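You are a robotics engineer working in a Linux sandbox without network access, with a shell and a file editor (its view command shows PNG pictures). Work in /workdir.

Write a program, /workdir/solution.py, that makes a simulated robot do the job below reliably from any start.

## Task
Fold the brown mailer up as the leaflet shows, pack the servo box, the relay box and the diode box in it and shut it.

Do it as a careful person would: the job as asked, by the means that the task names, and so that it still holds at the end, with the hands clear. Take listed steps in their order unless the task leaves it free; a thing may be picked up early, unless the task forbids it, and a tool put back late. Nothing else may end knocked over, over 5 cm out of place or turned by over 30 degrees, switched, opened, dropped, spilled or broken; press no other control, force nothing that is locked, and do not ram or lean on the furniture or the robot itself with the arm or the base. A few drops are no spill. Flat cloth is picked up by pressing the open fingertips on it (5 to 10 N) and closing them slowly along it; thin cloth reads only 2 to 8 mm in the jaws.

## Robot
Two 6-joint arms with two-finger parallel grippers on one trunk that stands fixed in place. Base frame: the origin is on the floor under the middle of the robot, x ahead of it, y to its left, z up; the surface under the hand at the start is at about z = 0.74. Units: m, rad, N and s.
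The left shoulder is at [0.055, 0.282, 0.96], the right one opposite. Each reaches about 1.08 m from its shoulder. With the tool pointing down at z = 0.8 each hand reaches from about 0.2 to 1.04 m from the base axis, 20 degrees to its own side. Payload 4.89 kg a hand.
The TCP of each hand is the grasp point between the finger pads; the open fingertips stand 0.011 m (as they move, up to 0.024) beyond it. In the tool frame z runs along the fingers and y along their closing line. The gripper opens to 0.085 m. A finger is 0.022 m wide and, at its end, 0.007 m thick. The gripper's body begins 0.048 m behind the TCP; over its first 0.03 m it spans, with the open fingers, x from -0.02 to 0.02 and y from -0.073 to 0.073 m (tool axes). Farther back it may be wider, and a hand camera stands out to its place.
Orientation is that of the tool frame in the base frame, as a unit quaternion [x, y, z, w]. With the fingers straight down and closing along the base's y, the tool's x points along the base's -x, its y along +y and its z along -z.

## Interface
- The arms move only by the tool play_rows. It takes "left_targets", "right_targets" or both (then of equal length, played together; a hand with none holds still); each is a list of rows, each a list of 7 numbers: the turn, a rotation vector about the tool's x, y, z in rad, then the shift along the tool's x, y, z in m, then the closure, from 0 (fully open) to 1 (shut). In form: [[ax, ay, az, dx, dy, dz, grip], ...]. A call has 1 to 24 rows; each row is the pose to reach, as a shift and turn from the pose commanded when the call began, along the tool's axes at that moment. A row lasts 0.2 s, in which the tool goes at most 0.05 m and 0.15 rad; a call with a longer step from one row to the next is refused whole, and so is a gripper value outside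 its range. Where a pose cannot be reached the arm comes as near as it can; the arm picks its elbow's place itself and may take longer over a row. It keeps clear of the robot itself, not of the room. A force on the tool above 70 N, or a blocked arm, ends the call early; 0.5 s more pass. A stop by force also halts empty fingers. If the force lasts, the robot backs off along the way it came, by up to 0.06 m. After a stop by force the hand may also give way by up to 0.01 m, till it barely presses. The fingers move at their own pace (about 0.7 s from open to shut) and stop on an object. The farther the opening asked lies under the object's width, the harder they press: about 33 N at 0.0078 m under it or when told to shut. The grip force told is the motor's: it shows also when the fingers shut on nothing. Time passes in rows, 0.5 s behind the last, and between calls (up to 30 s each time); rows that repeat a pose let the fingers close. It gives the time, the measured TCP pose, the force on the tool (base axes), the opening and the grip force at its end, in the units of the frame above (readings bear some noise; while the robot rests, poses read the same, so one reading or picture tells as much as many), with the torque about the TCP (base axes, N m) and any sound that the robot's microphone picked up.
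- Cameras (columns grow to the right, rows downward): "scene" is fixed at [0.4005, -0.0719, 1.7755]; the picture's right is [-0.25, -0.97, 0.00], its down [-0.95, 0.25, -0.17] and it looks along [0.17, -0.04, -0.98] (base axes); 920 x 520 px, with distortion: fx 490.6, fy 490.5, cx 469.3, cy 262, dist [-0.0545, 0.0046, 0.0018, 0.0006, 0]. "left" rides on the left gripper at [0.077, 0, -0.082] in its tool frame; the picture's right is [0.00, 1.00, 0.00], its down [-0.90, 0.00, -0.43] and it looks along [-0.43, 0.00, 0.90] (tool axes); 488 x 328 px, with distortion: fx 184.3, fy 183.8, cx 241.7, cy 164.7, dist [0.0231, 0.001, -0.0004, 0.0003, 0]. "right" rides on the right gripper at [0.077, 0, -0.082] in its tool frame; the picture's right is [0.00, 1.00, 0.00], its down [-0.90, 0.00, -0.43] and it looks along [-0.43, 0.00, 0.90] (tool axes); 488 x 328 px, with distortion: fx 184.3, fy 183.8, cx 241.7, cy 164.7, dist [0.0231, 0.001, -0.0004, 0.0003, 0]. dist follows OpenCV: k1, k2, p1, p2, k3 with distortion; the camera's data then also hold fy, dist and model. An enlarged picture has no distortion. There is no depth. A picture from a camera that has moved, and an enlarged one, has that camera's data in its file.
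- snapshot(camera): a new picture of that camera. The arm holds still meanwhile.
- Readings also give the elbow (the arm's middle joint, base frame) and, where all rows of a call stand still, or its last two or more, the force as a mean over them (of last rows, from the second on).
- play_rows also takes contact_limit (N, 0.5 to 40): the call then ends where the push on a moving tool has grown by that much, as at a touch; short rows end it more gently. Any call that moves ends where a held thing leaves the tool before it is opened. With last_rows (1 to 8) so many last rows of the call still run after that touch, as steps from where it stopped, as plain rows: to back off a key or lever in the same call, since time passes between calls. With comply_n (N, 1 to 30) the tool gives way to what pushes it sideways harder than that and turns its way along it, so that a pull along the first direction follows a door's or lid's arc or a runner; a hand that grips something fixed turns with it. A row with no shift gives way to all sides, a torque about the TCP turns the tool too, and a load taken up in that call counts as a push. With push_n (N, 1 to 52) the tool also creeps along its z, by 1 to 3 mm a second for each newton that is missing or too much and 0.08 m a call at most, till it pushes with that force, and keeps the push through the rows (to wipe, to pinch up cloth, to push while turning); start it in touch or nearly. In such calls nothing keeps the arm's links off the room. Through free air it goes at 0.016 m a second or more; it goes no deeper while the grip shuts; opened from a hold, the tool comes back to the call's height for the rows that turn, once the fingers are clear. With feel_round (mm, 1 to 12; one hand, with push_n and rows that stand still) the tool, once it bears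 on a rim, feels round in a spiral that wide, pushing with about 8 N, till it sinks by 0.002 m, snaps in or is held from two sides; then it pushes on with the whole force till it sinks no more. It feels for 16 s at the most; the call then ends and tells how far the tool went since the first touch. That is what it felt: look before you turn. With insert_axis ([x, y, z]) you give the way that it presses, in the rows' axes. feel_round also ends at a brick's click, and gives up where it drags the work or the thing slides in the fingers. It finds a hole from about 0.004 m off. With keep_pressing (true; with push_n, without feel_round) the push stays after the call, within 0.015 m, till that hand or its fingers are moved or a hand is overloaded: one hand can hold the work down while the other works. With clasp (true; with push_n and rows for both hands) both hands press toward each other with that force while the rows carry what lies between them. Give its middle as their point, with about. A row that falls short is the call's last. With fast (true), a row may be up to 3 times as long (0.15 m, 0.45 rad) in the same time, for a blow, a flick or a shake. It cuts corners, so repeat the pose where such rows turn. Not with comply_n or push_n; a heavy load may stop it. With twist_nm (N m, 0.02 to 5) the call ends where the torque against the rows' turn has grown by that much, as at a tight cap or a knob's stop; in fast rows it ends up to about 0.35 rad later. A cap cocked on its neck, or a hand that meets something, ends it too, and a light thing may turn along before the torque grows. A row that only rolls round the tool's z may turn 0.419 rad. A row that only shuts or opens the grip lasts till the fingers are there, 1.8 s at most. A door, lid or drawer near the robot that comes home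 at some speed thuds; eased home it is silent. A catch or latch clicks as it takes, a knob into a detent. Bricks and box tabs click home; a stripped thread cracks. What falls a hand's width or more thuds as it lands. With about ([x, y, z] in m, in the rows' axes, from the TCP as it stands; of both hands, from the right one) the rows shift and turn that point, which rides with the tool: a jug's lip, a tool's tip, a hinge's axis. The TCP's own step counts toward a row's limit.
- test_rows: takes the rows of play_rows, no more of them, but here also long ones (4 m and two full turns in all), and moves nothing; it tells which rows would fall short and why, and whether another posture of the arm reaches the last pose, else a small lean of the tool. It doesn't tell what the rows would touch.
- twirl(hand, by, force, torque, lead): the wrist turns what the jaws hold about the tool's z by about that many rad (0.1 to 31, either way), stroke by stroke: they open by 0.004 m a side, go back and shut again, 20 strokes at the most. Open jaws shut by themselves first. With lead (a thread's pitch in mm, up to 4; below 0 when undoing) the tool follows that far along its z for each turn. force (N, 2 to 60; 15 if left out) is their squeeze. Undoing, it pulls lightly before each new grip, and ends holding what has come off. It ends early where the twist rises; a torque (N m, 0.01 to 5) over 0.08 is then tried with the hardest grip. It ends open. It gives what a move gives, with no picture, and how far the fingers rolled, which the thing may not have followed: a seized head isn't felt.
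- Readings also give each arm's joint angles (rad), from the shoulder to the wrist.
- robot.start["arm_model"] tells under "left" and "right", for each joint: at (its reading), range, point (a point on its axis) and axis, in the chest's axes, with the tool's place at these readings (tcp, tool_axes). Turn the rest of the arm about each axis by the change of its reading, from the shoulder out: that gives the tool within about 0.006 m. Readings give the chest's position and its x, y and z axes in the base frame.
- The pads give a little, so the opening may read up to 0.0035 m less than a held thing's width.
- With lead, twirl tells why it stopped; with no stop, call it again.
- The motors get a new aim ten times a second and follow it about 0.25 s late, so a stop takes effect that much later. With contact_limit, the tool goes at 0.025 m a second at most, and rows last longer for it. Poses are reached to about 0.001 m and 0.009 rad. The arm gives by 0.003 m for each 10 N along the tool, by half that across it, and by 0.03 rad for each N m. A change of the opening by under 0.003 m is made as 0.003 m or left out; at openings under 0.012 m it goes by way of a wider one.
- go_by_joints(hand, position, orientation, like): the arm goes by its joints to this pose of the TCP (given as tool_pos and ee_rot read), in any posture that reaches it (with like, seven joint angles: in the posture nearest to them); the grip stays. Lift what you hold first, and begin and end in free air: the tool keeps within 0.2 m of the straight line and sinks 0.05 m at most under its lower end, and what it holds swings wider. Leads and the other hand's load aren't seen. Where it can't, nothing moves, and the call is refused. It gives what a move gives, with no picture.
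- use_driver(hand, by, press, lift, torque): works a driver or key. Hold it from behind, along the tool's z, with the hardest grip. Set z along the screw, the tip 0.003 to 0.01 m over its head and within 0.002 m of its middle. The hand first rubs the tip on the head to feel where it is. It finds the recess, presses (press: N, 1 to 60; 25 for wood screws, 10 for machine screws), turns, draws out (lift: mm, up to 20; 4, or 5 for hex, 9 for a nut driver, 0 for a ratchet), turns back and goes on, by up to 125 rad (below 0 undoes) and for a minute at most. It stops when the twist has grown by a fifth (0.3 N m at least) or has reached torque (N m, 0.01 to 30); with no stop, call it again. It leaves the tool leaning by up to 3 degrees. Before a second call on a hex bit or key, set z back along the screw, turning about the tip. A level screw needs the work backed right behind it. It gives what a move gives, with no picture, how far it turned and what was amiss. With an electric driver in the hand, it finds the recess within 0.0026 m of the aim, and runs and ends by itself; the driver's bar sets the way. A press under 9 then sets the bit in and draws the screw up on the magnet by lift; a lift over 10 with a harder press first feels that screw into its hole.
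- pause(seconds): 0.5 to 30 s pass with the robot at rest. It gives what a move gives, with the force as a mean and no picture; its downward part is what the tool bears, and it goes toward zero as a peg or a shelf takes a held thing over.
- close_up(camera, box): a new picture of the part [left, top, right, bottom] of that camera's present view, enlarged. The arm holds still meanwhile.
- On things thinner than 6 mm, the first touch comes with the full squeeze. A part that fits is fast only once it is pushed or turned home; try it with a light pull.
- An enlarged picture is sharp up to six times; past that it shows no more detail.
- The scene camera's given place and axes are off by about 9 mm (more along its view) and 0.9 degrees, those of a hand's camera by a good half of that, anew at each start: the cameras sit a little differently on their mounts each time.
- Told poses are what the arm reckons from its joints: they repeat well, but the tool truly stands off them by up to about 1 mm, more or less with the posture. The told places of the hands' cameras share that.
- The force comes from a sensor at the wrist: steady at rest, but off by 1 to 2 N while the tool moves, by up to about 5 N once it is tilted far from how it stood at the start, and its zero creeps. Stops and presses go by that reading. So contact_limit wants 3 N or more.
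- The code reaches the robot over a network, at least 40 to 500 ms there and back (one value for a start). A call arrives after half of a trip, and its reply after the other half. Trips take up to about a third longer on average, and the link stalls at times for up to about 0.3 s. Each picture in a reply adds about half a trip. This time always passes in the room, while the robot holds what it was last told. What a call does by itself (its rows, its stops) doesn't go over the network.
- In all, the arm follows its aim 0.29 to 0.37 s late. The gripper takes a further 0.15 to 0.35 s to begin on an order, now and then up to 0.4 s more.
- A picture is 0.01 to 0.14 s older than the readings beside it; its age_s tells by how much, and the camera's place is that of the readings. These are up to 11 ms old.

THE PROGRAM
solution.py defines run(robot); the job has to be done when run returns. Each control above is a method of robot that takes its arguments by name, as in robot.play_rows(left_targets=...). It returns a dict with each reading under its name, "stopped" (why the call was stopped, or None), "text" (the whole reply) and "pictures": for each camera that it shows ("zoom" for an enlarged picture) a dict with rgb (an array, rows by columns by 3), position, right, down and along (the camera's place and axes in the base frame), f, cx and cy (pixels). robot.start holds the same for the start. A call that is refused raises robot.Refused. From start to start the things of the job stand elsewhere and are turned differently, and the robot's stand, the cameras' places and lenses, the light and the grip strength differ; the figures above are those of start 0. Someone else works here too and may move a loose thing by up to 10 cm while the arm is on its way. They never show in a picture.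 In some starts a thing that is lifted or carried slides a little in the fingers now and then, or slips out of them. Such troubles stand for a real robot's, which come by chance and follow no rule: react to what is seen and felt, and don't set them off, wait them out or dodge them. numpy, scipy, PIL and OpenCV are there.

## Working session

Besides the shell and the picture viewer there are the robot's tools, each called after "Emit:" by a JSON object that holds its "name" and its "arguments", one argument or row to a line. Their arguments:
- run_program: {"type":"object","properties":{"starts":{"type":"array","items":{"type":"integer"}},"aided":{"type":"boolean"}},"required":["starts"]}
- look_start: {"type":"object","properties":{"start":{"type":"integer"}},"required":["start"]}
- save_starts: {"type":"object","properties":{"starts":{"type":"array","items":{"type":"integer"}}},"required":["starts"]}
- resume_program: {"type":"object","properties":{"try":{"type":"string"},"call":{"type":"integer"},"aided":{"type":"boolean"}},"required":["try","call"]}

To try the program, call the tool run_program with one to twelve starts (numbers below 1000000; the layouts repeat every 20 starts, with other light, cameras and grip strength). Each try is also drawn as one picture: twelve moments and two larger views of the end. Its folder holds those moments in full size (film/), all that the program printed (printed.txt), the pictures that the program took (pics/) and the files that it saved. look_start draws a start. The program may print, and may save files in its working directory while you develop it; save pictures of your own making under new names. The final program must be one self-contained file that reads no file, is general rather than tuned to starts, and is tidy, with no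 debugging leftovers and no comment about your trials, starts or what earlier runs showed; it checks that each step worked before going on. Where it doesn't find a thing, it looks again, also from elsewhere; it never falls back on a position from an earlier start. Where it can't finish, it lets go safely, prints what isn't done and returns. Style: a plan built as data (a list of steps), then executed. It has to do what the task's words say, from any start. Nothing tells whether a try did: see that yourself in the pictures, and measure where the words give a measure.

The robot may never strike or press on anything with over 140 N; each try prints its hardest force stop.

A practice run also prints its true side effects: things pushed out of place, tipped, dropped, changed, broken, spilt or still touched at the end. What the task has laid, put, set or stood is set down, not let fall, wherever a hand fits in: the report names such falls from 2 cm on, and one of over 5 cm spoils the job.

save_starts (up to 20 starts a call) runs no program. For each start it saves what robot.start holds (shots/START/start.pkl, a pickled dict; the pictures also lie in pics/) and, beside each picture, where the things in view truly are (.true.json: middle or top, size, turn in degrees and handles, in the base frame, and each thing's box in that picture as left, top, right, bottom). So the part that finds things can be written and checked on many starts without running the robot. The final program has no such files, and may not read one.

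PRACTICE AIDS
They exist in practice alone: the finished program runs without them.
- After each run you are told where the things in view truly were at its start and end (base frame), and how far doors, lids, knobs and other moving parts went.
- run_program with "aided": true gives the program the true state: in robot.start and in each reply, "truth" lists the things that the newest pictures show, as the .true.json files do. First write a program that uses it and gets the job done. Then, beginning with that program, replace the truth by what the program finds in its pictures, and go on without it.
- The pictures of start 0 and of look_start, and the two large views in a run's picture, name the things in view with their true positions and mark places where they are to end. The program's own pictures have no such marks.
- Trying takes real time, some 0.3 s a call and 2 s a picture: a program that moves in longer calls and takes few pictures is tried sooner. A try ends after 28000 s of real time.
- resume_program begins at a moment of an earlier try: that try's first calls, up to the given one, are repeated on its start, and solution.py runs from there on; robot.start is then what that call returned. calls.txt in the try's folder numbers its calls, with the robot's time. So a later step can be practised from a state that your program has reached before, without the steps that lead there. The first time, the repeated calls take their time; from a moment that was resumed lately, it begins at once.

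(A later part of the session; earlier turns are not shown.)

```bash
cd /workdir && cat src/c_eyes.py src/d_job.py
```

```text
# ---------------------------------------------------------------- pictures

CARD_COLOUR = (32, 10, 0.18)     # hue, its range, least saturation
GLARING_CARD_COLOUR = (35, 12, 0.1)
BOX_COLOURS = {'servo box': (229, 12, 0.25), 'relay box': (-2, 15, 0.3), 'diode box': (49, 10, 0.3)}
BOX_SIZES = ((36, 62, 21), (21, 62, 36), (21, 36, 62))     # lying flat, on a side, on an end
CELL = 4.0
GRID = np.stack([*np.mgrid[80:1160:CELL, -800:660:CELL], np.full((270, 365), TABLE)], -1)
Box = namedtuple('Box', 'x y yaw size fit')
Camera = namedtuple('Camera', 'name cast mount')     # mount: its turn (rad) and shift from its told place


def colour_cast(rgb):
    """The tint of the grey table in a picture that shows much of it."""
    pixels = rgb[::4, ::4].reshape(-1, 3) + 1.0
    pixels = pixels[pixels.mean(1) > 0.7 * np.median(pixels)]
    tints, cast = pixels / pixels.mean(1, keepdims=True), np.ones(3)
    for width in (0.2, 0.1, 0.05):
        near = np.abs(tints - cast).max(1) < width
        if near.any():
            cast = np.median(tints[near], 0)
    return cast


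class View:
    """One picture with its camera. `card` runs from 1 where it shows card to -1 where it shows table."""

    def __init__(self, camera, picture):
        self.camera = camera
        self.place = np.array(picture['position']) * 1000
        self.axes = np.c_[picture['right'], picture['down'], picture['along']]
        self.focal = vec(picture['f'], picture.get('fy', picture['f']))
        self.centre = vec(picture['cx'], picture['cy'])
        self.distortion = picture.get('dist', np.zeros(5))
        rgb = np.minimum(picture['rgb'] / camera.cast, 255 / camera.cast.max()) + 1
        grey = rgb.mean(2)
        self.rgb = cv2.GaussianBlur(np.float32(rgb / np.median(grey[grey > 0.7 * np.median(grey)])), (0, 0), 0.7)
        self.hue, self.saturation, _ = cv2.split(cv2.cvtColor(self.rgb, cv2.COLOR_RGB2HSV))
        self.brightness = self.rgb.mean(2)
        self.card = np.select([self.coloured(*CARD_COLOUR), self.coloured(*GLARING_CARD_COLOUR),
                               (self.saturation < 0.16) & (self.brightness > 0.35)], [1, 0.3, -1]).astype(np.float32)

    @cached_property
    def edges(self):
        """For each pixel: the gradient's products xx, 2xy and yy, measured by their usual size, and if card is near."""
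        dy, dx = np.gradient(np.log(self.brightness + 0.1))
        products = cv2.GaussianBlur(np.dstack([dx * dx, 2 * dx * dy, dy * dy]), (0, 0), 1)
        card = self.coloured(*GLARING_CARD_COLOUR)
        grain = 3 * np.median(products[card][:, ::2].sum(1)) + 2.5e-5 if card.any() else 1
        return np.dstack([products / grain, cv2.dilate(np.float32(card), np.ones((5, 5)))]).astype(np.float32)

    def coloured(self, hue, hue_range, saturation):
        return (abs(wrap(self.hue - hue)) < hue_range) & (self.saturation > saturation) & (self.brightness > 0.1)

    def covered(self, polygons):
        """The pixels that these base-frame polygons cover."""
        mask = np.zeros(self.hue.shape, np.uint8)
        for polygon in polygons:
            cv2.fillPoly(mask, [np.round(self.project(polygon) * 16).astype(np.int32)], 1, shift=4)
        return mask

    def on_plane(self, pixels, height):
        rays = np.insert((pixels - self.centre) / self.focal, 2, 1, axis=-1) @ self.axes.T
        return self.place + rays * (height - self.place[2]) / np.minimum(rays[..., 2:], -0.01)

    def project(self, points, mount=None):
        mount = self.camera.mount if mount is None else mount
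        local = ((points - self.place) @ self.axes - mount[3:]) @ cv2.Rodrigues(mount[:3])[0]
        depth = np.maximum(local[..., 2], 0.25 * np.linalg.norm(local[..., :2], axis=-1) + 1)
        x, y = local[..., 0] / depth, local[..., 1] / depth
        k1, k2, p1, p2, k3 = self.distortion
        r2 = np.minimum(x * x + y * y, 3)
        scale = 1 + r2 * (k1 + r2 * (k2 + r2 * k3))
        return np.stack([x * scale + 2 * p1 * x * y + p2 * (r2 + 2 * x * x),
                         y * scale + p1 * (r2 + 2 * y * y) + 2 * p2 * x * y], -1) * self.focal + self.centre


def sample(image, pixels):
    return cv2.remap(np.asarray(image, np.float32), pixels.astype(np.float32), None, cv2.INTER_LINEAR)


def climb(score, start, steps, halvings):
    """Pattern search for the highest score; returns the place and the score."""
    place, best = np.array(start, float), score(start)
    moves = np.diag(steps).astype(float)
    for _ in range(halvings + 1):
        better = True
        while better:
            better = False
            for move in (*moves, *-moves):
                value = score(place + move)
                if value > best:
                    place, best, better = place + move, value, True
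        moves /= 2
    return place, best


# ---------------------------------------------------------------- finding the mailer

def agreement(views, state):
    """Card pixels less table pixels under the mailer's silhouette."""
    polygons = outlines(state)
    return sum(cv2.mean(view.card, mask)[0] * cv2.countNonZero(mask)
               for view in views for mask in [view.covered(polygons)])


def footprint(state):
    """The cells of the table's grid that the mailer covers."""
    mask = np.zeros(GRID.shape[:2], np.uint8)
    for polygon in outlines(state):
        cv2.fillPoly(mask, [np.round((polygon - GRID[0, 0])[:, 1::-1] / CELL).astype(np.int32)], 1)
    return mask


def blank_stencil(yaw):
    """The flat blank's footprint, with the middle of its floor at the stencil's middle."""
    return footprint(flat_blank(*GRID[75, 75, :2], yaw))[:151, :151]


def search_blank(views):
    """Search the whole table for the flat blank; returns its state and how well it fits."""
    seen = np.array([sample(view.card, view.project(GRID)) for view in views])
    card = (seen.sum(0) / np.maximum(abs(seen).sum(0), 1)).astype(np.float32)
    best = None, -1
    for yaw in range(0, 360, 5):
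        stencil = blank_stencil(yaw).astype(np.float32)
        rim = cv2.dilate(stencil, np.ones((11, 11))) - stencil
        match = cv2.filter2D(card, -1, stencil / stencil.sum() - rim / rim.sum(), borderType=cv2.BORDER_CONSTANT)
        cell = np.unravel_index(match.argmax(), match.shape)
        if match[cell] / 2 > best[1]:
            best = flat_blank(*GRID[cell][:2], wrap(yaw)), match[cell] / 2
    return best


def normals(along):
    return along[:, ::-1] * (1, -1) / (np.linalg.norm(along, axis=1, keepdims=True) + 1e-9)


def match_edges(view, state, reach):
    """Find the silhouette near the model's: the points used, their outward normals and where the edge lies."""
    point, ahead, face = view.project(edge_points(state)).swapaxes(0, 1)
    normal = normals(ahead - point)

    def across(image, offsets):
        return sample(image, point[:, None] + normal[:, None] * np.reshape(offsets, (-1, 1)))

    before, after = across(view.covered(outlines(state)), (-3, 3)).T
    normal *= np.where(after > before, -1, 1)[:, None]
    thickness = abs(((face - point) * normal).sum(1))
    point = point + normal * thickness[:, None]
    offsets = np.arange(-reach - 3, reach + 4)
    step = ndimage.correlate1d(across(view.card, offsets), vec(1, 1, 1, 0, -1, -1, -1) / 3)[:, 3:-3]
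    best = (step - 0.03 * abs(offsets[3:-3])).argmax(1)
    point = point + normal * (best - reach)[:, None]
    warmth = across(view.rgb[..., 0] - view.rgb[..., 2], np.arange(-3, 4))
    inside, outside = warmth[:, :1], warmth[:, -1:]
    shift = np.clip((warmth - outside) / np.maximum(inside - outside, 0.02), 0, 1).sum(1) - 3.5
    used = (abs(before - after) > 0.9) & (step.max(1) > 1.4)
    return used, normal[used], (point + normal * (shift - thickness)[:, None])[used]


def fit_edges(views, state, spread, cameras=()):
    """Refine the entries of the state named in `spread`, and the mounts of `cameras`, on the silhouette.

    `spread` gives each entry's expected error. Returns the new state and how many edge points fit.
    """
    names = list(spread)
    mounts = {view.camera.name: view.camera.mount for view in views}
    start = np.concatenate([[state[name] for name in names], np.zeros(6 * len(cameras) + 1)])
    prior = np.concatenate([list(spread.values()), np.tile([0.015] * 3 + [8] * 3, len(cameras)), [0.5]])
    values = np.concatenate([start[:len(names)], *(mounts[camera] for camera in cameras), [0]])

    def unpack(values):
        moved = dict(zip(cameras, values[len(names):-1].reshape(-1, 6)))
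        return {**state, **dict(zip(names, values))}, {**mounts, **moved}

    def residuals(values):
        trial, trial_mounts = unpack(values)
        points = edge_points(trial)[:, 0]
        return np.concatenate([((view.project(points[used], trial_mounts[view.camera.name]) - seen) * normal).sum(1)
                               for view, (used, normal, seen) in zip(views, matches)]) + values[-1]

    for reach in (10, 10, 6, 4, 3):
        matches = [match_edges(view, unpack(values)[0], reach) for view in views]
        error = residuals(values)
        slope = np.array([residuals(values + move) - error for move in np.diag(prior) / 100]).T * 100
        move = np.zeros(len(values))
        for _ in range(4):
            weight = 0.3 / (1 + ((error + slope @ move) * 4 / reach) ** 2)
            move = -np.linalg.solve(slope.T * weight @ slope + np.eye(len(values)),
                                    slope.T @ (weight * error) + (values - start) / prior)
        values += move * prior
        for camera in cameras:
            mounts[camera][:] = unpack(values)[1][camera]
    return unpack(values)[0], int((abs(residuals(values)) < 1.5).sum())


def edge_support(view, state):
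    """How well lines in the picture follow those cut edges and folded creases that its camera can see."""
    points = edge_points(state)
    point, ahead = view.project(points[:, :2]).swapaxes(0, 1)
    normal = normals(ahead - point)
    xx, xy, yy, near_card = sample(view.edges, point + normal * np.reshape((-4, 0, 4), (3, 1, 1))).transpose(2, 0, 1)
    nx, ny = normal.T
    before, on, after = np.log1p(np.maximum(xx * nx * nx + xy * nx * ny + yy * ny * ny, 0))
    folded = np.minimum(np.abs([state[name] for name in STATE]) / 90, 0.5)[EDGE_CREASES]
    weight = np.where(EDGE_CREASES < 0, 1, folded) * np.minimum(np.linalg.norm(ahead - point, axis=1), 1.5)
    seen = near_card[1] * in_sight(view.place, state, points[:, 0])
    return np.clip(on - (before + after) / 2, -0.3, 1.5) @ (weight * seen) / 1.5


def track(views, state, expected):
    """The mailer's state in these views; it may have been moved, and the creases in `expected` folded."""
    def score(trial):
        surprise = sum(min(abs(trial[name] - angle), abs(trial[name] - state[name]) + 10)
                       for name, angle in expected.items())
        return sum(edge_support(view, trial) for view in views) + 0.04 * agreement(views, trial) - 0.25 * surprise

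    def refined(trial, steps, halvings):
        def changed(values):
            return {**trial, **dict(zip(steps, values))}
        return changed(climb(lambda values: score(changed(values)), [trial[name] for name in steps],
                             list(steps.values()), halvings)[0])

    def settled(trial):
        trial = refined(trial, {'x': 8, 'y': 8, 'yaw': 4}, 2)
        for name in filter(expected.__contains__, PANELS):
            trial = max([trial] + [{**trial, name: angle} for angle in range(-45, 125, 4)], key=score)
        return refined(trial, {**dict.fromkeys(expected, 3), 'x': 1, 'y': 1, 'yaw': 0.6}, 1)

    hoped, shifts = {**state, **expected}, range(-100, 101, 25)
    moved = max(({**hoped, 'x': state['x'] + x, 'y': state['y'] + y, 'yaw': state['yaw'] + yaw}
                 for x, y, yaw in product(shifts, shifts, range(-30, 31, 15))), key=partial(agreement, views[:1]))
    starts = [hoped] + [start for start in (state, moved) if start != hoped]
    best = max(map(settled, starts), key=score)
    return fit_edges(views, best, {**dict.fromkeys(STATE, 1), 'x': 3, 'y': 3})[0]


# ---------------------------------------------------------------- finding boxes and free table

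def box_corners(x, y, yaw, size, base=TABLE):
    corners = np.array([(a, b, c) for a in (-0.5, 0.5) for b in (-0.5, 0.5) for c in (0, 1)]) * size
    return corners @ turn(Z, yaw).T + (x, y, base)


def patches(view, name):
    """The outlines of what has this box's colour; glare may pale a band of it, so wide gaps are bridged as well."""
    hue, hue_range, saturation = BOX_COLOURS[name]
    glare = int(20 * view.focal[0] / (view.place[2] - TABLE)) | 1
    for least, gap in ((saturation, 3), (0.7 * saturation, glare)):
        mask = ndimage.binary_opening(view.coloured(hue, hue_range, least), np.ones((2, 2))).astype(np.uint8)
        mask = cv2.morphologyEx(mask, cv2.MORPH_CLOSE, np.ones((gap, gap)))
        yield from cv2.findContours(mask, cv2.RETR_EXTERNAL, cv2.CHAIN_APPROX_SIMPLE)[0]


def find_boxes(view, name, near, radius):
    """The things of this box's colour and shape within `radius` of `near`."""
    found = []
    for contour in patches(view, name):
        hull = cv2.convexHull(contour).astype(np.float32)
        place = view.on_plane(hull.mean((0, 1)), TABLE + 15)[:2]
        if cv2.contourArea(hull) < 80 or np.linalg.norm(place - near) > radius:
            continue
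        fits = []
        for size in BOX_SIZES:
            def overlap(where):
                model = cv2.convexHull(view.project(box_corners(*where, size)).astype(np.float32))
                shared = cv2.intersectConvexConvex(model, hull)[0]
                return shared / (cv2.contourArea(model) + cv2.contourArea(hull) - shared)

            start = max(((*place, yaw) for yaw in range(0, 180, 15)), key=overlap)
            where, fit = climb(overlap, start, (8, 8, 8), 4)
            fits.append(Box(*where, size, fit - 0.04 * BOX_SIZES.index(size)))
        found.append(max(fits, key=lambda box: box.fit))
    return [box for box in found if box.fit > 0.75]


def free_table(views, state, boxes):
    """The cells of the grid that are bare table, or hold only the mailer or one of the boxes."""
    own = ndimage.binary_dilation(footprint(state), iterations=5)
    for box in boxes:
        own |= np.hypot(GRID[..., 0] - box.x, GRID[..., 1] - box.y) < 60
    free = own.copy()
    for view in views:
        shade = np.log(cv2.GaussianBlur(view.brightness, (0, 0), 1.2) + 0.05)
        plain = (np.hypot(*np.gradient(shade)) < 0.025) & (view.saturation < 0.2) & (view.brightness > 0.4)
        plain = ndimage.binary_opening((sample(plain, view.project(GRID)) > 0.9) | own, np.ones((5, 5)))
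        free |= ndimage.binary_propagation(footprint(state) > 0, mask=plain)
    return ndimage.binary_fill_holes(free)


# ---------------------------------------------------------------- the job

CAMERAS = ('scene', *HANDS)
Hold = namedtuple('Hold', 'tip lean camera opening force')
HOLDS = {     # for the right hand, just above the card; mirrored for the left
< truncated lines 299-336 >
...ured[hand].tip - self.origin) @ self.axes

    def force(self, hand):
        return self.arms.force[hand] @ self.axes

    def point(self, panel, x, y):
        """Where this point of the flat blank is now, in the mailer's frame."""
        axes, shift = placements(self.state)[panel]
        return (axes @ vec(x, y, CARD / 2) + shift - self.origin) @ self.axes

    def go(self, hand, path, **options):
        return self.arms.move({hand: path}, **options)

    def back_out(self, hand, height=60):
        self.go(hand, [self.arms.aim[hand].raised(height)], free=True)

    def stand_by(self, hand):
        """Bring the hand to where its camera sees the mailer between the open fingers."""
        s = SIDE[hand]
        self.go(hand, [self.at((165 * s, -50, 170), leaning(20 * s, 0, (s, -1)), OPEN)], free=True)

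    def is_holding(self, hand, where):
        """Whether the hand still presses where it did: a loaded fingertip creeps, and the mailer may be moved."""
        name, seat = self.holds.get(hand, (None, None))
        return (name == where and self.force(hand)[2] > HOLDS[where].force / 2
                and (abs(self.tip(hand) - seat) < (5, 5, 1.3)).all())

    def hold(self, hand, where):
        """Press the mailer down with this hand."""
        hold, mirror = HOLDS[where], vec(SIDE[hand], 1, 1)
        self.release(hand)
        axes = leaning(*hold.lean * mirror[:2], hold.camera * mirror[:2])
        self.go(hand, [self.at((hold.tip + lift) * mirror, axes, hold.opening)
                       for lift in (vec(25, 0, 60), vec(0, 0, 0))], free=True)
        self.go(hand, [self.arms.aim[hand]] * 4, push_n=hold.force, keep_pressing=True,
                insert_axis=(-Z @ self.arms.aim[hand].axes).tolist())
        self.holds[hand] = where, self.tip(hand)
        if self.force(hand)[2] < hold.force / 2 or abs(self.tip(hand)[2] - hold.tip[2] + 5) > 7:
            self.release(hand)
            raise Trouble(f'the {hand} hand did not find the {where}')

    def release(self, hand):
        if self.holds.pop(hand, None):
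            self.back_out(hand)

    def view(self, camera):
        return View(self.cameras[camera], self.robot.snapshot(camera=camera)['pictures'][camera])

    def scene_detail(self):
        """The scene camera's view of the mailer and the table round it, enlarged."""
        pixels = self.overview.project(np.vstack(outlines(self.state)))
        corners = np.clip([pixels.min(0) - 50, pixels.max(0) + 50], 0, self.overview.card.shape[::-1])
        reply = self.robot.close_up(camera='scene', box=[int(v) for v in corners.flat])
        return View(self.cameras['scene'], reply['pictures']['zoom'])

    def views(self):
        return [self.view(camera) for camera in CAMERAS]

    def room_at(self, points):
        """How far the free table reaches round each point."""
        cells = (np.asarray(points)[..., :2] - GRID[0, 0, :2]) / CELL
        return ndimage.map_coordinates(self.room, np.moveaxis(cells, -1, 0), order=1)

    def look(self, expected=()):
        """Find the mailer's state anew; `expected` gives the angles that some creases should now have."""
        views = [self.scene_detail(), *map(self.view, HANDS)]
        for view in views:     # the wooden floor has the card's colour
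            pixels = np.indices(view.card.shape)[::-1].transpose(1, 2, 0)
            view.card = np.minimum(view.card, self.room_at(view.on_plane(pixels, TABLE)) > 0)
        self.state = track(views, self.state, dict(expected))


# ---------------------------------------------------------------- making room

LOOKOUTS = ((400, 300, 1050), (600, 250, 1050), (400, 500, 1100))
WORK_YAW = -90
BLANK_MIDDLE = vec(0, 55, 0)
EAR_EDGE = vec(134.5, 78, 0)


def look_out(job, place=LOOKOUTS[0]):
    """Raise both hands over the table and take a picture with each camera."""
    paths = {}
    for hand, aim in job.arms.aim.items():
        paths[hand] = [aim.raised(max(TABLE + 130 - aim.tcp[2], 0)), Pose(place * vec(1, -SIDE[hand], 1), DOWN, OPEN)]
    job.arms.move(paths, free=True)
    return job.views()


def find_blank(job):
    for place in LOOKOUTS:
        views = look_out(job, place)
        state, fit = search_blank(views)
        if fit > 0.55:
            job.state, edges = fit_edges(views[1:], state, {'x': 20, 'y': 20, 'yaw': 5})
            if edges > 100:
                return views
    raise Trouble('the flat mailer is not to be seen')


def find_box(job, name, views):
    """Note where the box lies; the hands' cameras count before the scene's."""
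    found = [(box.fit - 0.1 * (view.camera.name == 'scene'), box) for view in views
             for box in find_boxes(view, name, job.origin[:2], 700)]
    if found:
        job.boxes[name] = max(found)[1]
    return bool(found)


def survey(job):
    """Find the things, and choose where to fold: lid away from the robot, with free table all round."""
    views = find_blank(job)
    missing = [name for name in BOX_COLOURS if not find_box(job, name, views)]
    for place in LOOKOUTS[1:]:
        if missing:
            more = look_out(job, place)
            missing = [name for name in missing if not find_box(job, name, more)]
    if missing:
        raise Trouble(f'the {missing[0]} is not to be seen')
    job.room = ndimage.distance_transform_edt(free_table(views, job.state, job.boxes.values())) * CELL
    outline = edge_points(flat_blank(0, 0, WORK_YAW))[::4, 0, :2]
    job.work_place = max((vec(x, y) for x in range(380, 560, 5) for y in range(-140, 80, 10)),
                         key=lambda place: min(job.room_at(outline + place).min(), 45)
                         - 0.15 * np.linalg.norm((place - (450, 0)) * (1, 0.5)))


def at_work_place(job):
    return bool(np.linalg.norm(job.origin[:2] - job.work_place) < 20 and abs(wrap(job.state['yaw'] - WORK_YAW)) < 5)


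def move_blank(job):
    """Clasp the flat blank by its back ears and carry it toward the work place, just clear of the table."""
    askew = wrap(job.state['yaw'] - WORK_YAW)
    facing = 1 if abs(askew) < 88 else -1
    swing = (0 if facing > 0 else 80 * np.sign(askew)) - askew
    start = job.origin + job.axes @ BLANK_MIDDLE
    goal = vec(*job.work_place, TABLE) + turn(Z, WORK_YAW) @ BLANK_MIDDLE
    level = dict.fromkeys(HANDS, 0)

    def steer(stations, **options):
        """Each station gives the fingers' gap to the ears, their height, the blank's middle and its swing."""
        paths = {hand: [] for hand in HANDS}
        for hand, (gap, height, middle, angle) in product(HANDS, stations):
            s, axes = facing * SIDE[hand], turn(Z, job.state['yaw'] + angle)
            arm = (EAR_EDGE + (PAD_THICKNESS + gap, 0, height + level[hand])) * (s, 1, 1) - BLANK_MIDDLE
            paths[hand].append(Pose.of_tip(middle + axes @ arm, axes @ leaning(-3 * s, 0, (0, -facing))))
        job.arms.move(paths, **options)

    steer([(7, 120, start, 0), (7, 6, start, 0)], free=True)
    steer([(7, -1, start, 0)], step=3)
    level.update({hand: job.tip(hand)[2] for hand in HANDS})
    if max(level.values()) > 2:
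        raise Trouble('a finger came down on the card')
    steer([(5, 0, start, 0), (-3.5, 0, start, 0), (-3.5, 5, start, 0)], step=5)
    steer([(-3.5, 5, goal, 0)] + [(-3.5, 5, goal, angle) for angle in np.linspace(0, swing, 2 + int(abs(swing) / 8))],
          step=18)
    steer([(-3.5, 1, goal, swing), (8, 3, goal, swing)], step=5)
    steer([(8, 80, goal, swing)], free=True)


def calibrate(job):
    """Learn how the cameras sit on their mounts, from several views of the flat blank."""
    views, axes, middle = [], turn(Z, WORK_YAW), job.origin + job.axes @ BLANK_MIDDLE
    middle[0] = np.clip(middle[0], 460, 580)
    for tip, lean, camera in (((150, -15, 220), 10, (0, -1)), ((140, 15, 120), 20, (1, 0)),
                              ((165, -105, 170), 20, (1, -1))):
        job.arms.move({hand: [Pose.of_tip(middle + axes @ (tip * vec(s, 1, 1)),
                                          axes @ leaning(lean * s, 0, camera * vec(s, 1)), OPEN)]
                       for hand, s in SIDE.items()}, free=True)
        views += [job.view(hand) for hand in HANDS]
    views.append(job.view('scene'))
    job.state, edges = fit_edges(views, job.state, {'x': 20, 'y': 20, 'yaw': 5}, CAMERAS)
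    if edges < 500:
        raise Trouble('the mailer does not match its pictures')


# ---------------------------------------------------------------- handling the boxes

ARM_BASES = {'left': vec(60, 420), 'right': vec(60, -420)}
REACH = 340, 885
GRIP_HEIGHT = 8
Slot = namedtuple('Slot', 'x y grip_offset')
SLOTS = {'servo box': Slot(-47, 13.5, 0), 'relay box': Slot(47, 13.5, 0), 'diode box': Slot(0, -6, 24)}


def within_reach(hand, pose):
    """The pose, drawn in or pushed out to where the arm gets to."""
    out = vec(*pose.tcp[:2] - ARM_BASES[hand], 0)
    return pose.shifted(unit(out) * np.clip(np.linalg.norm(out), REACH[0] - 30, REACH[1] + 20) - out)


def grip_pose(box, offset=0):
    """Across the box's width, `offset` from its middle toward the hand's camera."""
    axes = turn(Z, wrap(box.yaw - 90, 180)) @ DOWN
    return Pose.of_tip(vec(box.x, box.y, TABLE + GRIP_HEIGHT) + axes[:, 0] * offset, axes, box.size[0])


def hover(job, name, height):
    """Look at the box from `height` above its top, and from farther off if it isn't there; returns the hand used."""
    box = job.boxes[name]
    place = vec(box.x, box.y)
    distance = {hand: np.linalg.norm(place - ARM_BASES[hand]) for hand in HANDS}
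    hand = 'right' if job.holds or distance['right'] < max(REACH[1], distance['left']) else 'left'
    aside = Pose(vec(380, 520 * SIDE[hand], 1050), DOWN, OPEN)
    if not job.holds and np.linalg.norm(job.arms.aim[OTHER[hand]].tcp - aside.tcp) > 20:
        job.go(OTHER[hand], [job.arms.aim[OTHER[hand]].raised(50), aside], free=True)
    job.go(hand, [grip_pose(box).raised(box.size[2] + height).opened(OPEN)], free=True)
    if see_box(job, hand, name):
        return hand
    for shift in ((-40, 0), (-100, -80), (-100, 80)):
        lookout = within_reach(hand, Pose(vec(*place + shift, TABLE + 270), DOWN, OPEN))
        job.go(hand, [job.arms.aim[hand].raised(50), lookout], free=True)
        if find_box(job, name, [job.view('scene'), job.view(hand)]):
            return hand
    raise Trouble(f'the {name} is not to be seen')


def see_box(job, hand, name):
    found = find_boxes(job.view(hand), name, job.boxes[name][:2], 200)
    if found:
        job.boxes[name] = max(found, key=lambda box: box.fit)
    return bool(found)


def pick_up(job, name, offset=0):
    """Close in on the box, looking on the way, and grip it; returns the hand and the pose of its grip."""
    near = False
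    for _ in range(8):
        expected = job.boxes[name]
        hand = hover(job, name, 20 if near else 90)
        box = job.boxes[name]
        shift = np.hypot(box.x - expected.x, box.y - expected.y)
        if near and shift < 8:
            break
        near = shift < 40
    else:
        raise Trouble(f'the {name} keeps moving')
    width = box.size[0]
    grip = grip_pose(box, offset).opened(width + 24)
    job.go(hand, [grip.raised(box.size[2])])
    if job.go(hand, [grip], contact_limit=10):
        raise Trouble(f'the fingers came down on the {name}')
    grip = grip.opened(width - 8)
    job.go(hand, [grip])
    if abs(job.arms.measured[hand].opening - width) > 5:
        raise Trouble(f'the fingers missed the {name}')
    return hand, grip


def carry(job, hand, name, path):
    """Carry the box along the path and set it down gently at its end."""
    end, box = path[-1], job.boxes[name]
    try:
        job.go(hand, [*path[:-1], end.raised(10)], step=30, carrying=True)
        if job.arms.measured[hand].opening < end.opening + 2:
            raise Trouble(f'the {name} slipped out of the fingers')
        job.go(hand, [end.raised(-1.5)], carrying=True, contact_limit=6)
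    finally:
        x, y, _ = job.arms.measured[hand].tcp
        job.boxes[name] = box._replace(x=x, y=y, yaw=90)
    job.go(hand, [job.arms.aim[hand].opened(box.size[0] + 7)])


def clearance(job, name, places):
    """How clear each place is of the mailer, where it lies and where it will be folded, and of the other boxes."""
    places = np.atleast_2d(places)
    near = [cdist(places, edge_points(job.state)[::3, 0, :2]).min(1) - 75, job.work_place[1] - 340 - places[:, 1]]
    near += [cdist(places, [box[:2]])[:, 0] - 95 for other, box in job.boxes.items() if other != name]
    return np.min(near, 0)


def set_aside(job, name):
    """Set the box down on free table to the right of the work place, or as near to there as the hand reaches."""
    hand, grip = pick_up(job, name)
    places = GRID[::2, ::2, :2].reshape(-1, 2)
    reach = cdist(places, [ARM_BASES[hand], ARM_BASES['right']])
    places = places[(reach.min(1) > REACH[0]) & (reach.max(1) < REACH[1])]
    merit = (5 * np.minimum(job.room_at(places), 60) + 5 * np.minimum(clearance(job, name, places), 15)
             - np.linalg.norm(places - job.work_place - (20, -380), axis=1))
    end = Pose(vec(*places[merit.argmax()], grip.tcp[2]), DOWN, grip.opening)
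    way = [within_reach(hand, grip.toward(end, part).raised(32)) for part in np.linspace(0, 1, 5)]
    carry(job, hand, name, [*way, end])
    job.back_out(hand)


def is_aside(job, name):
    hover(job, name, 90)
    return bool(clearance(job, name, job.boxes[name][:2]) > -20)


def pack(job, name):
    """Set the box down in the tray, then nudge it to its side: the hand is too wide to get there."""
    slot, hand, axes = SLOTS[name], 'right', leaning()
    _, grip = pick_up(job, name, slot.grip_offset)
    width, _, height = job.boxes[name].size
    entry, y = np.clip(slot.x, -19, 26), slot.y - slot.grip_offset

    def over(x, y, z):
        return job.at((x, y, z + GRIP_HEIGHT), axes, width).opened(grip.opening)

    above, ahead = WALL_TOP + 12, min(y, 0)
    carry(job, hand, name, [grip.raised(32), over(190, ahead, 32), over(150, ahead, above), over(entry, ahead, above),
                            over(entry, y, 30), over(entry, y, CARD)])
    job.back_out(hand, height + 5)
    if slot.x:
        s, reach, low = np.sign(slot.x), width / 2 + 14.5, CARD + height - 10
        start, end = entry - s * (reach + 4), slot.x - s * reach
        job.go(hand, [job.at((start, y, low + 20), axes)] * 3, step=15)
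        job.go(hand, [job.at((start, y, low), axes)], contact_limit=8)
        job.go(hand, [job.at((end, y, low), axes), job.at((end - 3 * s, y, low), axes)], step=8)
    job.go(hand, [job.at((0, -15, 60), axes, job.arms.aim[hand].opening), job.at((0, -15, 100), axes, 40)], free=True)


def is_packed(job, name):
    job.go('right', [job.at((10, -15, 120), leaning(), OPEN)], free=True)
    inside = [box for box in find_boxes(job.view('right'), name, job.origin[:2], 90)
              if (abs((vec(box.x, box.y, TABLE) - job.origin) @ job.axes) < (62, 35, 1)).all()]
    job.stand_by('right')
    return bool(inside)
```

```bash
cd /workdir && cat src/e_folds.py
```

```text
# ---------------------------------------------------------------- folding

def swung(hinge, outward, angle, radius, up=Z):
    """The point on the outer face of a panel folded by `angle`, at `radius` from its hinge."""
    return (hinge + (outward * cos(angle) + up * sin(angle)) * radius
            + outer_normal(outward, angle, up) * CARD / 2)


def outer_normal(outward, angle, up=Z):
    return outward * sin(angle) - up * cos(angle)


def lift_by_edge(job, hand, hinge, outward, length, axes, preload, arc, opening=0):
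    """Press a fingertip against the edge of a flat panel and carry the edge up by friction.

    `arc` lists angles, each with how much farther the finger presses in there. Returns the table's height as felt.
    """
    def at(angle, radius, lift):
        return job.touching(swung(hinge, outward, angle, radius) + Z * lift, outward, axes, opening)

    job.go(hand, [at(0, length + 8, 80), at(0, length + 8, 5)], free=True)
    idle = job.force(hand)
    for depth in (1, 2.2, 3.4):
        job.go(hand, [at(0, length + 8, -depth)], step=4)
        bearing = (job.force(hand) - idle)[2]
        if bearing > 1.5:
            break
    table, radius = (job.arms.measured[hand].tip - at(0, length, 0).tip)[2], length - preload / 2
    for _ in range(3):
        job.go(hand, [at(0, radius, 0.35 * (bearing - 1) - depth)], step=4)
        force = job.force(hand) - idle
        lacking = preload - (force @ outward - 0.5 * max(force[2], 0))
        if lacking < 1:
            break
        radius -= np.clip(0.6 * lacking, 0.8, 3)
    angles, deeper = np.transpose(arc)
    job.go(hand, [at(angle, radius - np.interp(angle, angles, deeper), table)
                  for angle in np.linspace(0, angles[-1], 14)[1:]], step=7)
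    return table


def sink(job, hand, pose_at, height, limit=40):
    """Lower the fingers until they truly are at `height`, or push with `limit`; the arm gives under load."""
    aim = job.tip(hand)[2]
    for _ in range(6):
        now, force = job.tip(hand)[2], np.linalg.norm(job.force(hand))
        if now < height + 1 or force > limit:
            break
        aim -= min(1.4 * (now - height), 0.3 * (limit - force) + 2, 12)
        job.go(hand, [pose_at(max(height, now - 12), aim)], step=3)


def raise_front_wall(job, hand):
    def at(angle, radius, x):
        return job.touching(swung(vec(x, -54, CARD / 2), -Y, angle, radius), -Y, leaning())

    lift_by_edge(job, hand, vec(25, -54, CARD / 2), -Y, 57.3, leaning(0, 3), 10, ((0, 0), (10, 1.5), (40, 2), (65, -0.5)))
    job.go(hand, [at(78, 51, 25), at(90, 49, 30), at(105, 48, 38), at(120, 48, 46)], step=8)
    job.go(hand, [at(90, 48, 46), at(60, 50, 46), at(45, 70, 46), at(45, 70, 46).raised(50)], step=20, free=True)


def break_back_crease(job, hand):
    """Hinge the floor up by its front wall while the back wall is held flat, then lay the floor down again."""
    def at(angle, opening=0, y=0):
        fold = vec(0, 54, CARD / 2) + turn(X, -angle) @ vec(40, y - 108, 0)
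        tilt = turn(X, -0.55 * angle)
        return job.at(fold + tilt @ vec(0, 0, 34), tilt @ leaning(camera=(1, 0)), opening)

    job.go(hand, [at(0, 70, -8).raised(60), at(0, 70, -8)], free=True)
    job.go(hand, [at(0, 50, -4), at(0, 30), at(0, 30), at(0), at(0), at(0)])
    job.go(hand, [at(angle) for angle in (9, 18, 27, 36, 45, 55, 55, 46, 37, 28)], step=13)
    job.release(OTHER[hand])
    job.go(OTHER[hand], [job.at((-170, 0, 110), leaning(-30, 0, (-1, 0)), OPEN)], free=True)
    job.go(hand, [at(angle) for angle in (20, 10, 1)], step=15)
    job.look({'back wall': 18, 'front wall': 90})
    job.hold(OTHER[hand], 'side flap')
    job.go(hand, [job.arms.aim[hand].opened(70)])
    job.back_out(hand, 80)


def swing_back_wall(job, hand):
    """Swing the back wall far over, with the lid as a lever."""
    def at(angle, radius, below=0):
        return job.touching(swung(vec(-20, 54, CARD / 2), Y, angle, radius) - Z * below, Y, leaning())

    _, y, z = job.point('tuck flap', 0, 267.8)
    rest = np.degrees(np.arctan2(z, y - 54))
    job.go(hand, [job.at((120, 120, 220), leaning()), at(rest + 25, 235), at(rest, 228), at(rest, 228, 24)], free=True)
    job.go(hand, [at(rest, 212, 20)], step=8)
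    job.go(hand, [at(angle, 212, 20) for angle in np.linspace(rest, max(rest, 50), 6)]
           + [at(angle, 212, 25) for angle in range(60, 91, 10) if angle > rest]
           + [at(angle, 187) for angle in range(100, 141, 10)], step=25)
    job.go(hand, [at(angle, 187) for angle in range(130, 69, -10)]
           + [at(60, 200), at(60, 250), job.at((160, 80, 250), leaning())], step=35, free=True)


def overfold_back_wall(job, hand):
    """Reach behind the lid and press the back wall down toward the floor."""
    def axes(lean, roll):
        return turn(vec(-sin(65), cos(65), 0), lean) @ leaning(camera=(cos(roll), sin(roll)))

    def at(angle, x, lean, roll=-80, radius=46):
        return job.touching(swung(vec(x, 54, CARD / 2), Y, angle, radius), outer_normal(Y, angle), axes(lean, roll))

    job.go(hand, [job.at((200, 110, 170), axes(35, -80)), job.at((140, 140, 70), axes(58, -80)), at(50, 66, 58)],
           free=True)
    job.go(hand, [at(70, 66, 58), at(80, 64, 55), at(90, 62, 52), at(100, 58, 46, -82), at(110, 54, 40, -85),
                  at(122, 47, 30, -88, 48), at(135, 40, 20, -90, 50)], step=10)
    sink(job, hand, lambda height, aim: job.at((36, 18 + height / 4, aim), axes(20, -90)), 17)
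    job.go(hand, [at(135, 45, 20, -90), at(110, 55, 40, -85), at(90, 62, 52), at(65, 66, 58),
                  job.at((150, 110, 80), axes(50, -80)), job.at((200, 60, 130), leaning(20, 10))], step=20, free=True)


def push_front_wall(job, hand, angles):
    """Get behind the front wall and fold it through these angles; returns the way back."""
    s = SIDE[hand]

    def at(angle, radius):
        return job.touching(swung(vec(30 * s, -54, CARD / 2), -Y, angle, radius), -Y, leaning(0, -15))

    job.go(hand, [job.at((30 * s, -120, 90), leaning()), job.at((30 * s, -120, 32), leaning())], free=True)
    path = [job.at((30 * s, -100, 32), leaning())]
    path += [at(angle, np.interp(angle, (95, 135), (48, 53))) for angle in angles]
    job.go(hand, path, step=10)
    return path[:0:-1] + [at(70, 55), at(70, 55).raised(50)]


def overfold_front_wall(job, hand):
    way_back = push_front_wall(job, hand, (80, 95, 110, 125, 135))
    sink(job, hand, lambda height, aim: job.at((30, -9 - 0.35 * height, aim), leaning(0, -15)), 16, limit=34)
    job.go(hand, way_back, step=20, free=True)


EAR_SWEEPS = {     # the ear's angle; the fingertip's radius, the hand's lean outward and backward, the tip's height
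    'back': ((-65, 40, 45, 8, 18), (-37, 40, 45, 5, 18), (0, 38, 48, 0, 16), (45, 38, 45, -5, 14),
             (90, 38, 38, -15, 14), (120, 40, 30, -22, 15), (170, 42, 28, -24, 15)),
    'front': ((-65, 38, 0, 0, 30), (-30, 38, 10, 0, 28), (0, 38, 25, 0, 22), (45, 38, 35, 0, 15),
              (90, 30, 40, 0, 13), (120, 32, 40, -3, 13), (170, 42, 42, 8, 14)),
}


def fold_ear(job, hand, wall):
    s, back = SIDE[hand], 1 if wall == 'back' else -1
    angles, *columns = np.transpose(EAR_SWEEPS[wall])

    def at(angle):
        radius, outward, backward, height = (np.interp(angle, angles, column) for column in columns)
        pose = job.touching(swung(vec(85 * s, 54 * back, height), X * s, angle, radius, -Y * back),
                            outer_normal(X * s, angle, -Y * back), leaning(outward * s, backward))
        return pose.raised(TABLE + height - pose.tip[2])

    start, end = at(-65), at(70)
    if wall == 'back':
        job.go(hand, [job.at((200 * s, -20, 120), leaning(20 * s)), job.at((200 * s, 110, 80), leaning(45 * s, 8)),
                      start.shifted(job.axes @ vec(45 * s, 25, 15)), start], free=True)
    else:
        job.go(hand, [start.raised(60), start], free=True)
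    job.go(hand, [at(angle) for angle in (*range(-45, 91, 15), 105, 121, 137, 153, 168, 168)], step=11)
    job.go(hand, [at(135), at(110), at(90), end, end.shifted(job.axes @ vec(50 * s, 0, 45))], step=20, free=True)


def square_walls(job, hand):
    """Folding the ears opens the front and back walls a little: push them upright again."""
    s = SIDE[hand]

    def behind_lid(angle, radius=190):
        return job.touching(swung(vec(20 * s, 54, CARD / 2), Y, angle, radius), Y, leaning())

    way_in = [job.at((160 * s, 60, 250), leaning()), behind_lid(62, 200).raised(60)]
    job.go(hand, [*way_in, behind_lid(62, 200)], free=True)
    job.go(hand, [behind_lid(angle) for angle in (80, 90, 102, 102)], step=15)
    job.go(hand, [behind_lid(75), *way_in[::-1], job.at((150 * s, -70, 150), leaning())], free=True)
    job.go(hand, push_front_wall(job, hand, (75, 90, 100, 100)), step=20, free=True)


SIDE_GRIP_Y = -6


def under_flap(job, hand, x, z, lean, opening=0):
    """The fingertips' inner corner at (x, z) beside the tray, the hand leaning outward."""
    s = SIDE[hand]
    return job.touching(vec(s * x, 0, z), X * s, leaning(lean * s, 0, (s, 0)), opening)


def raise_flat_flap(job, hand):
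    """Lift the side flap by its two tabs, get the fingers under it and push it upright.

    The very corners of the fingertips would soon slip off, so each in turn takes a lower hold on the lifted edge.
    """
    s = SIDE[hand]
    upright, opening, span = leaning(-4 * s, 0, (s, 0)), 50, 32
    lift_by_edge(job, hand, vec(88 * s, 0, CARD / 2), X * s, 124.5, upright, 5.5, ((0, 0), (8, 0.7), (12, 0.7)),
                 opening)
    lifted = job.arms.aim[hand]
    corner = lifted.tip - lifted.axes[:, 0] * PAD_WIDTH / 2

    def stepped(*steps):
        """The front and the back fingertip, each moved outward and downward by so much."""
        front, back = (job.axes @ vec(out * s, y, -down) for y, (out, down) in zip((-span, span), steps))
        swing = Rotation.align_vectors([back - front], [job.axes @ Y])[0].as_matrix()
        return Pose(corner + (front + back) / 2 + swing @ (lifted.tcp - corner), swing @ lifted.axes, opening)

    on, off, off_low, on_low = (0, 0), (3.5, 0), (3.5, 9), (0, 9)
    job.go(hand, [stepped(on, back) for back in (off, off, off_low, off_low, on_low)]
           + [stepped(front, on_low) for front in (off, off, off_low, off_low, on_low)])
    job.go(hand, [under_flap(job, hand, *place) for place in (
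        (205, 18.5, 15, opening), (201, 20, 35, opening), (186, 30, 35, opening), (172, 48, 35, 25), (155, 68, 28),
        (135, 84, 15), (114, 94, 5), (94, 101, 0))], step=7)


def raise_curled_flap(job, hand):
    """A curled flap only curls further when it is pushed: pinch it up first, then push just above its fold."""
    s = SIDE[hand]

    def pinching(wall, slope, opening=0, reach=45):
        x, z = 58.4 * vec(cos(wall), sin(wall)) + reach * vec(cos(slope), sin(slope))
        return job.at((s * (88 + x), 0, z), leaning((90 - slope) * s), opening)

    wall, *curl = (job.state[f'{hand} {panel}'] for panel in ('outer wall', 'wall top', 'inner wall'))
    start, top, rest = (wall, np.clip(wall + sum(curl), 42, 90)), (90, 100), (50, 90)
    if wall < 30:
        job.go(hand, [pinching(*start, 40, 130), pinching(*start, 40)], free=True)
        job.go(hand, [pinching(*start)] * 4)
        job.go(hand, [pinching(*angles) for angles in (*np.linspace(start, top, 12), *np.linspace(top, rest, 6))])
        job.go(hand, [pinching(*rest, 30)] * 3 + [pinching(*rest, 30, 100)], free=True)
    job.go(hand, [under_flap(job, hand, 165, 145, 10), under_flap(job, hand, 165, 66, 10)], free=True)
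    job.go(hand, [under_flap(job, hand, 125, 68, 10), under_flap(job, hand, 94, 77, 0)], step=7)


def roll_side_wall(job, hand):
    """Roll the side flap in over the ears, and squeeze and press it until both its tabs click into the floor."""
    s = SIDE[hand]

    def behind(x, z, roll):
        return job.at((s * x, SIDE_GRIP_Y, z), leaning(0, -8, (s * cos(roll), -sin(roll))))

    def astride(x, z, opening, lean=8):
        """The inner fingertip at (x, z), the outer one beyond the wall."""
        return job.at((s * (x + opening / 2 * cos(lean)), SIDE_GRIP_Y, z + opening / 2 * sin(lean)),
                      leaning(-lean * s, -8), opening)

    x, _, z = job.point(f'{hand} inner wall', 209 * s, 0)
    if x * s < 85 and z < WALL_TOP:
        job.go(hand, [astride(50, 120, 45, 0), astride(50, 66, 45, 0)], free=True)
    else:
        (raise_flat_flap if z < 28 else raise_curled_flap)(job, hand)
        rise = job.tip(hand)[2] - 66
        if job.go(hand, [behind(85, 66 + rise, 0), behind(68, 66 + 0.8 * rise, 30), behind(56, 66 + 0.35 * rise, 70),
                         behind(49, 66, 90)], step=7, contact_limit=15):
            raise Trouble('the side flap does not roll over')
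        job.go(hand, [astride(49, 66, 15, 0), astride(49, 66, 30, 0), astride(50, 66, 45, 0)], step=5)
    job.go(hand, [astride(50, 45, 45, 0), astride(51, 30, 45, 0), astride(51, 30, 45, 0), astride(58, 27, 38, 4)],
           step=5)
    for x in (80, 81, 79, 82):
        heard = job.arms.clicks
        job.go(hand, [astride(66, 26, 31), astride(73, 25, 24), astride(77, 25, 19), astride(77, 25, 19)], step=5)
        for height, opening in ((24, 15), (22, 10), (13, 10)):
            job.go(hand, [astride(x, height, opening)] * 2, step=5)
        only_ears = job.arms.measured[hand].opening < 12
        job.go(hand, [astride(71, 22, 31)] * 4)
        job.tabs_home[hand] += job.arms.clicks - heard
        if job.tabs_home[hand] >= 2 or only_ears:
            break
    job.go(hand, [astride(71, 100, 31, 0)], free=True)


def up_lid(angle):
    """Along a panel that has swung forward by `angle` from upright."""
    return vec(0, -sin(angle), cos(angle))


def lid_angle(job):
    return job.state['back wall'] + job.state['lid'] - 90


def break_tuck_flap(job, hand):
    """Pinch the tuck flap and bend it forward while the lid leans back."""
    s = SIDE[hand]

    def at(lid, flap, opening=0, beyond=20):
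        fold = LID_HINGE + X * 20 * s + LID_DEPTH * up_lid(lid)
        pinch = job.at(fold + beyond * up_lid(flap), turn(X, flap) @ leaning(camera=(s, 0)))
        return pinch.opened(opening)

    start = vec(0, job.state['tuck flap']) + lid_angle(job)
    bent, rest = vec(-55, 50), vec(-24, 28)
    job.go(hand, [job.at((150 * s, 0, 260), leaning(camera=(s, 0)), 60), at(*start, 60, 80), at(*start, 60)], free=True)
    job.go(hand, [at(*start, 20)] + [at(*start)] * 3)
    job.go(hand, [at(*angles) for angles in (*np.linspace(start, bent, 9), *np.linspace(bent, rest, 5))], step=15)
    job.go(hand, [at(*rest, 60)] * 4 + [at(*rest, 60, 80), job.at((150 * s, 0, 240), leaning(camera=(s, 0)), 60)],
           free=True)


def fold_wing(job, hand):
    """Pinch the wing and turn it, sweep it on against the lid, and squeeze the fold."""
    outward, up, front = X * SIDE[hand], up_lid(lid_angle(job)), up_lid(lid_angle(job) + 90)
    crease, axes = LID_HINGE + outward * 77, tool_axes(-up - outward, outward - up)

    def pinching(angle, opening, away=0):
        swing = turn(np.cross(outward, front), angle)
        return job.at(crease + up * 62 + swing @ (outward * 30 - axes[:, 2] * away), swing @ axes).opened(opening)

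    def astride(out, ahead, opening, away=0):
        """The front finger `ahead` of the lid, and `out` beyond the crease."""
        tip = crease + outward * out + up * 75 + front * (ahead - opening / 2)
        return job.at(tip + axes @ vec(PAD_WIDTH / 2, 0, -away), axes, opening)

    set_angle = max(job.state[hand + ' wing'], 0)
    if set_angle < 40:
        job.go(hand, [pinching(set_angle, 50, 110), pinching(set_angle, 50)], free=True)
        job.go(hand, [pinching(set_angle, 0)] * 4)
        job.go(hand, [pinching(angle, 0) for angle in (*np.linspace(set_angle, 110, 12), 110, 100, 90, 80, 70, 60)])
        job.go(hand, [pinching(60, 25)] * 3 + [pinching(60, 25, 50)], step=20)
    job.go(hand, [astride(70, 15, 40, 10), astride(45, 15, 40)], step=20, free=True)
    job.go(hand, [astride(24, 21, 42), astride(12, 27, 44), astride(1.4, 30, 44), astride(1.4, 30, 44)], step=5)
    job.go(hand, [astride(-15, 27, 35), astride(-23, 18, 22), astride(-25, 10, 14), astride(-25, 10, 14)], step=4)
    job.go(hand, [astride(-25, CARD / 2, 0)] * 4)
    job.go(hand, [astride(-25, 16, 30)] * 3 + [astride(-25, 35, 50)] + [astride(-25, 60, 75)] * 3
           + [astride(-25, 60, 75, 90)], step=12, free=True)


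def shut_lid(job, hand):
    """Push the lid over with one finger, curl the tuck flap in with the other, and press the lid home."""
    s = SIDE[hand]

    def on_lid(lid, inset):
        return LID_HINGE + X * 10 * s + (LID_DEPTH - inset) * up_lid(lid) + CARD / 2 * up_lid(lid - 90)

    def pushing(lid, inset, lean, opening):
        return job.at(on_lid(lid, inset) + up_lid(lean + 90) * opening / 2, turn(X, lean) @ leaning(camera=(s, 0)),
                      opening)

    def curling(lid, flap, lean, reach):
        on_flap = (LID_HINGE + X * 10 * s + LID_DEPTH * up_lid(lid) + reach * up_lid(lid + flap)
                   + CARD / 2 * up_lid(lid + flap - 90))
        inset = (on_lid(lid, 0) - on_flap) @ up_lid(lean) / cos(lid - lean)
        return pushing(lid, inset, lean, np.linalg.norm(on_flap - on_lid(lid, inset)))

    start = lid_angle(job) - 11
    behind = pushing(start, 12, -15, OPEN)
    job.go(hand, [job.at((120 * s, 70, 260), leaning(10 * s, 10, (s, 0)), OPEN), behind.raised(90), behind], free=True)
    job.go(hand, [pushing(lid, 12, -15, OPEN) for lid in np.linspace(start, 55, 10)], step=10)
    job.go(hand, [pushing(55, 12, -10, 42)] * 2, step=5)
    job.go(hand, [curling(55, 55, -5, 30), curling(55, 70, 0, 30), curling(55, 85, 6, 30), curling(55, 100, 12, 28),
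                  curling(55, 112, 15, 26), curling(55, 112, 15, 26)], step=4)
    job.go(hand, [curling(60, 112, 17, 25), curling(65, 112, 20, 25), curling(72, 106, 22, 24)], step=4)
    home = pushing(90, 30, 0, 70)
    job.go(hand, [pushing(72, 30, 0, 60)] * 2 + [pushing(80, 30, 0, 65), home, home.raised(-2)], step=5)
    job.back_out(hand, 80)
```

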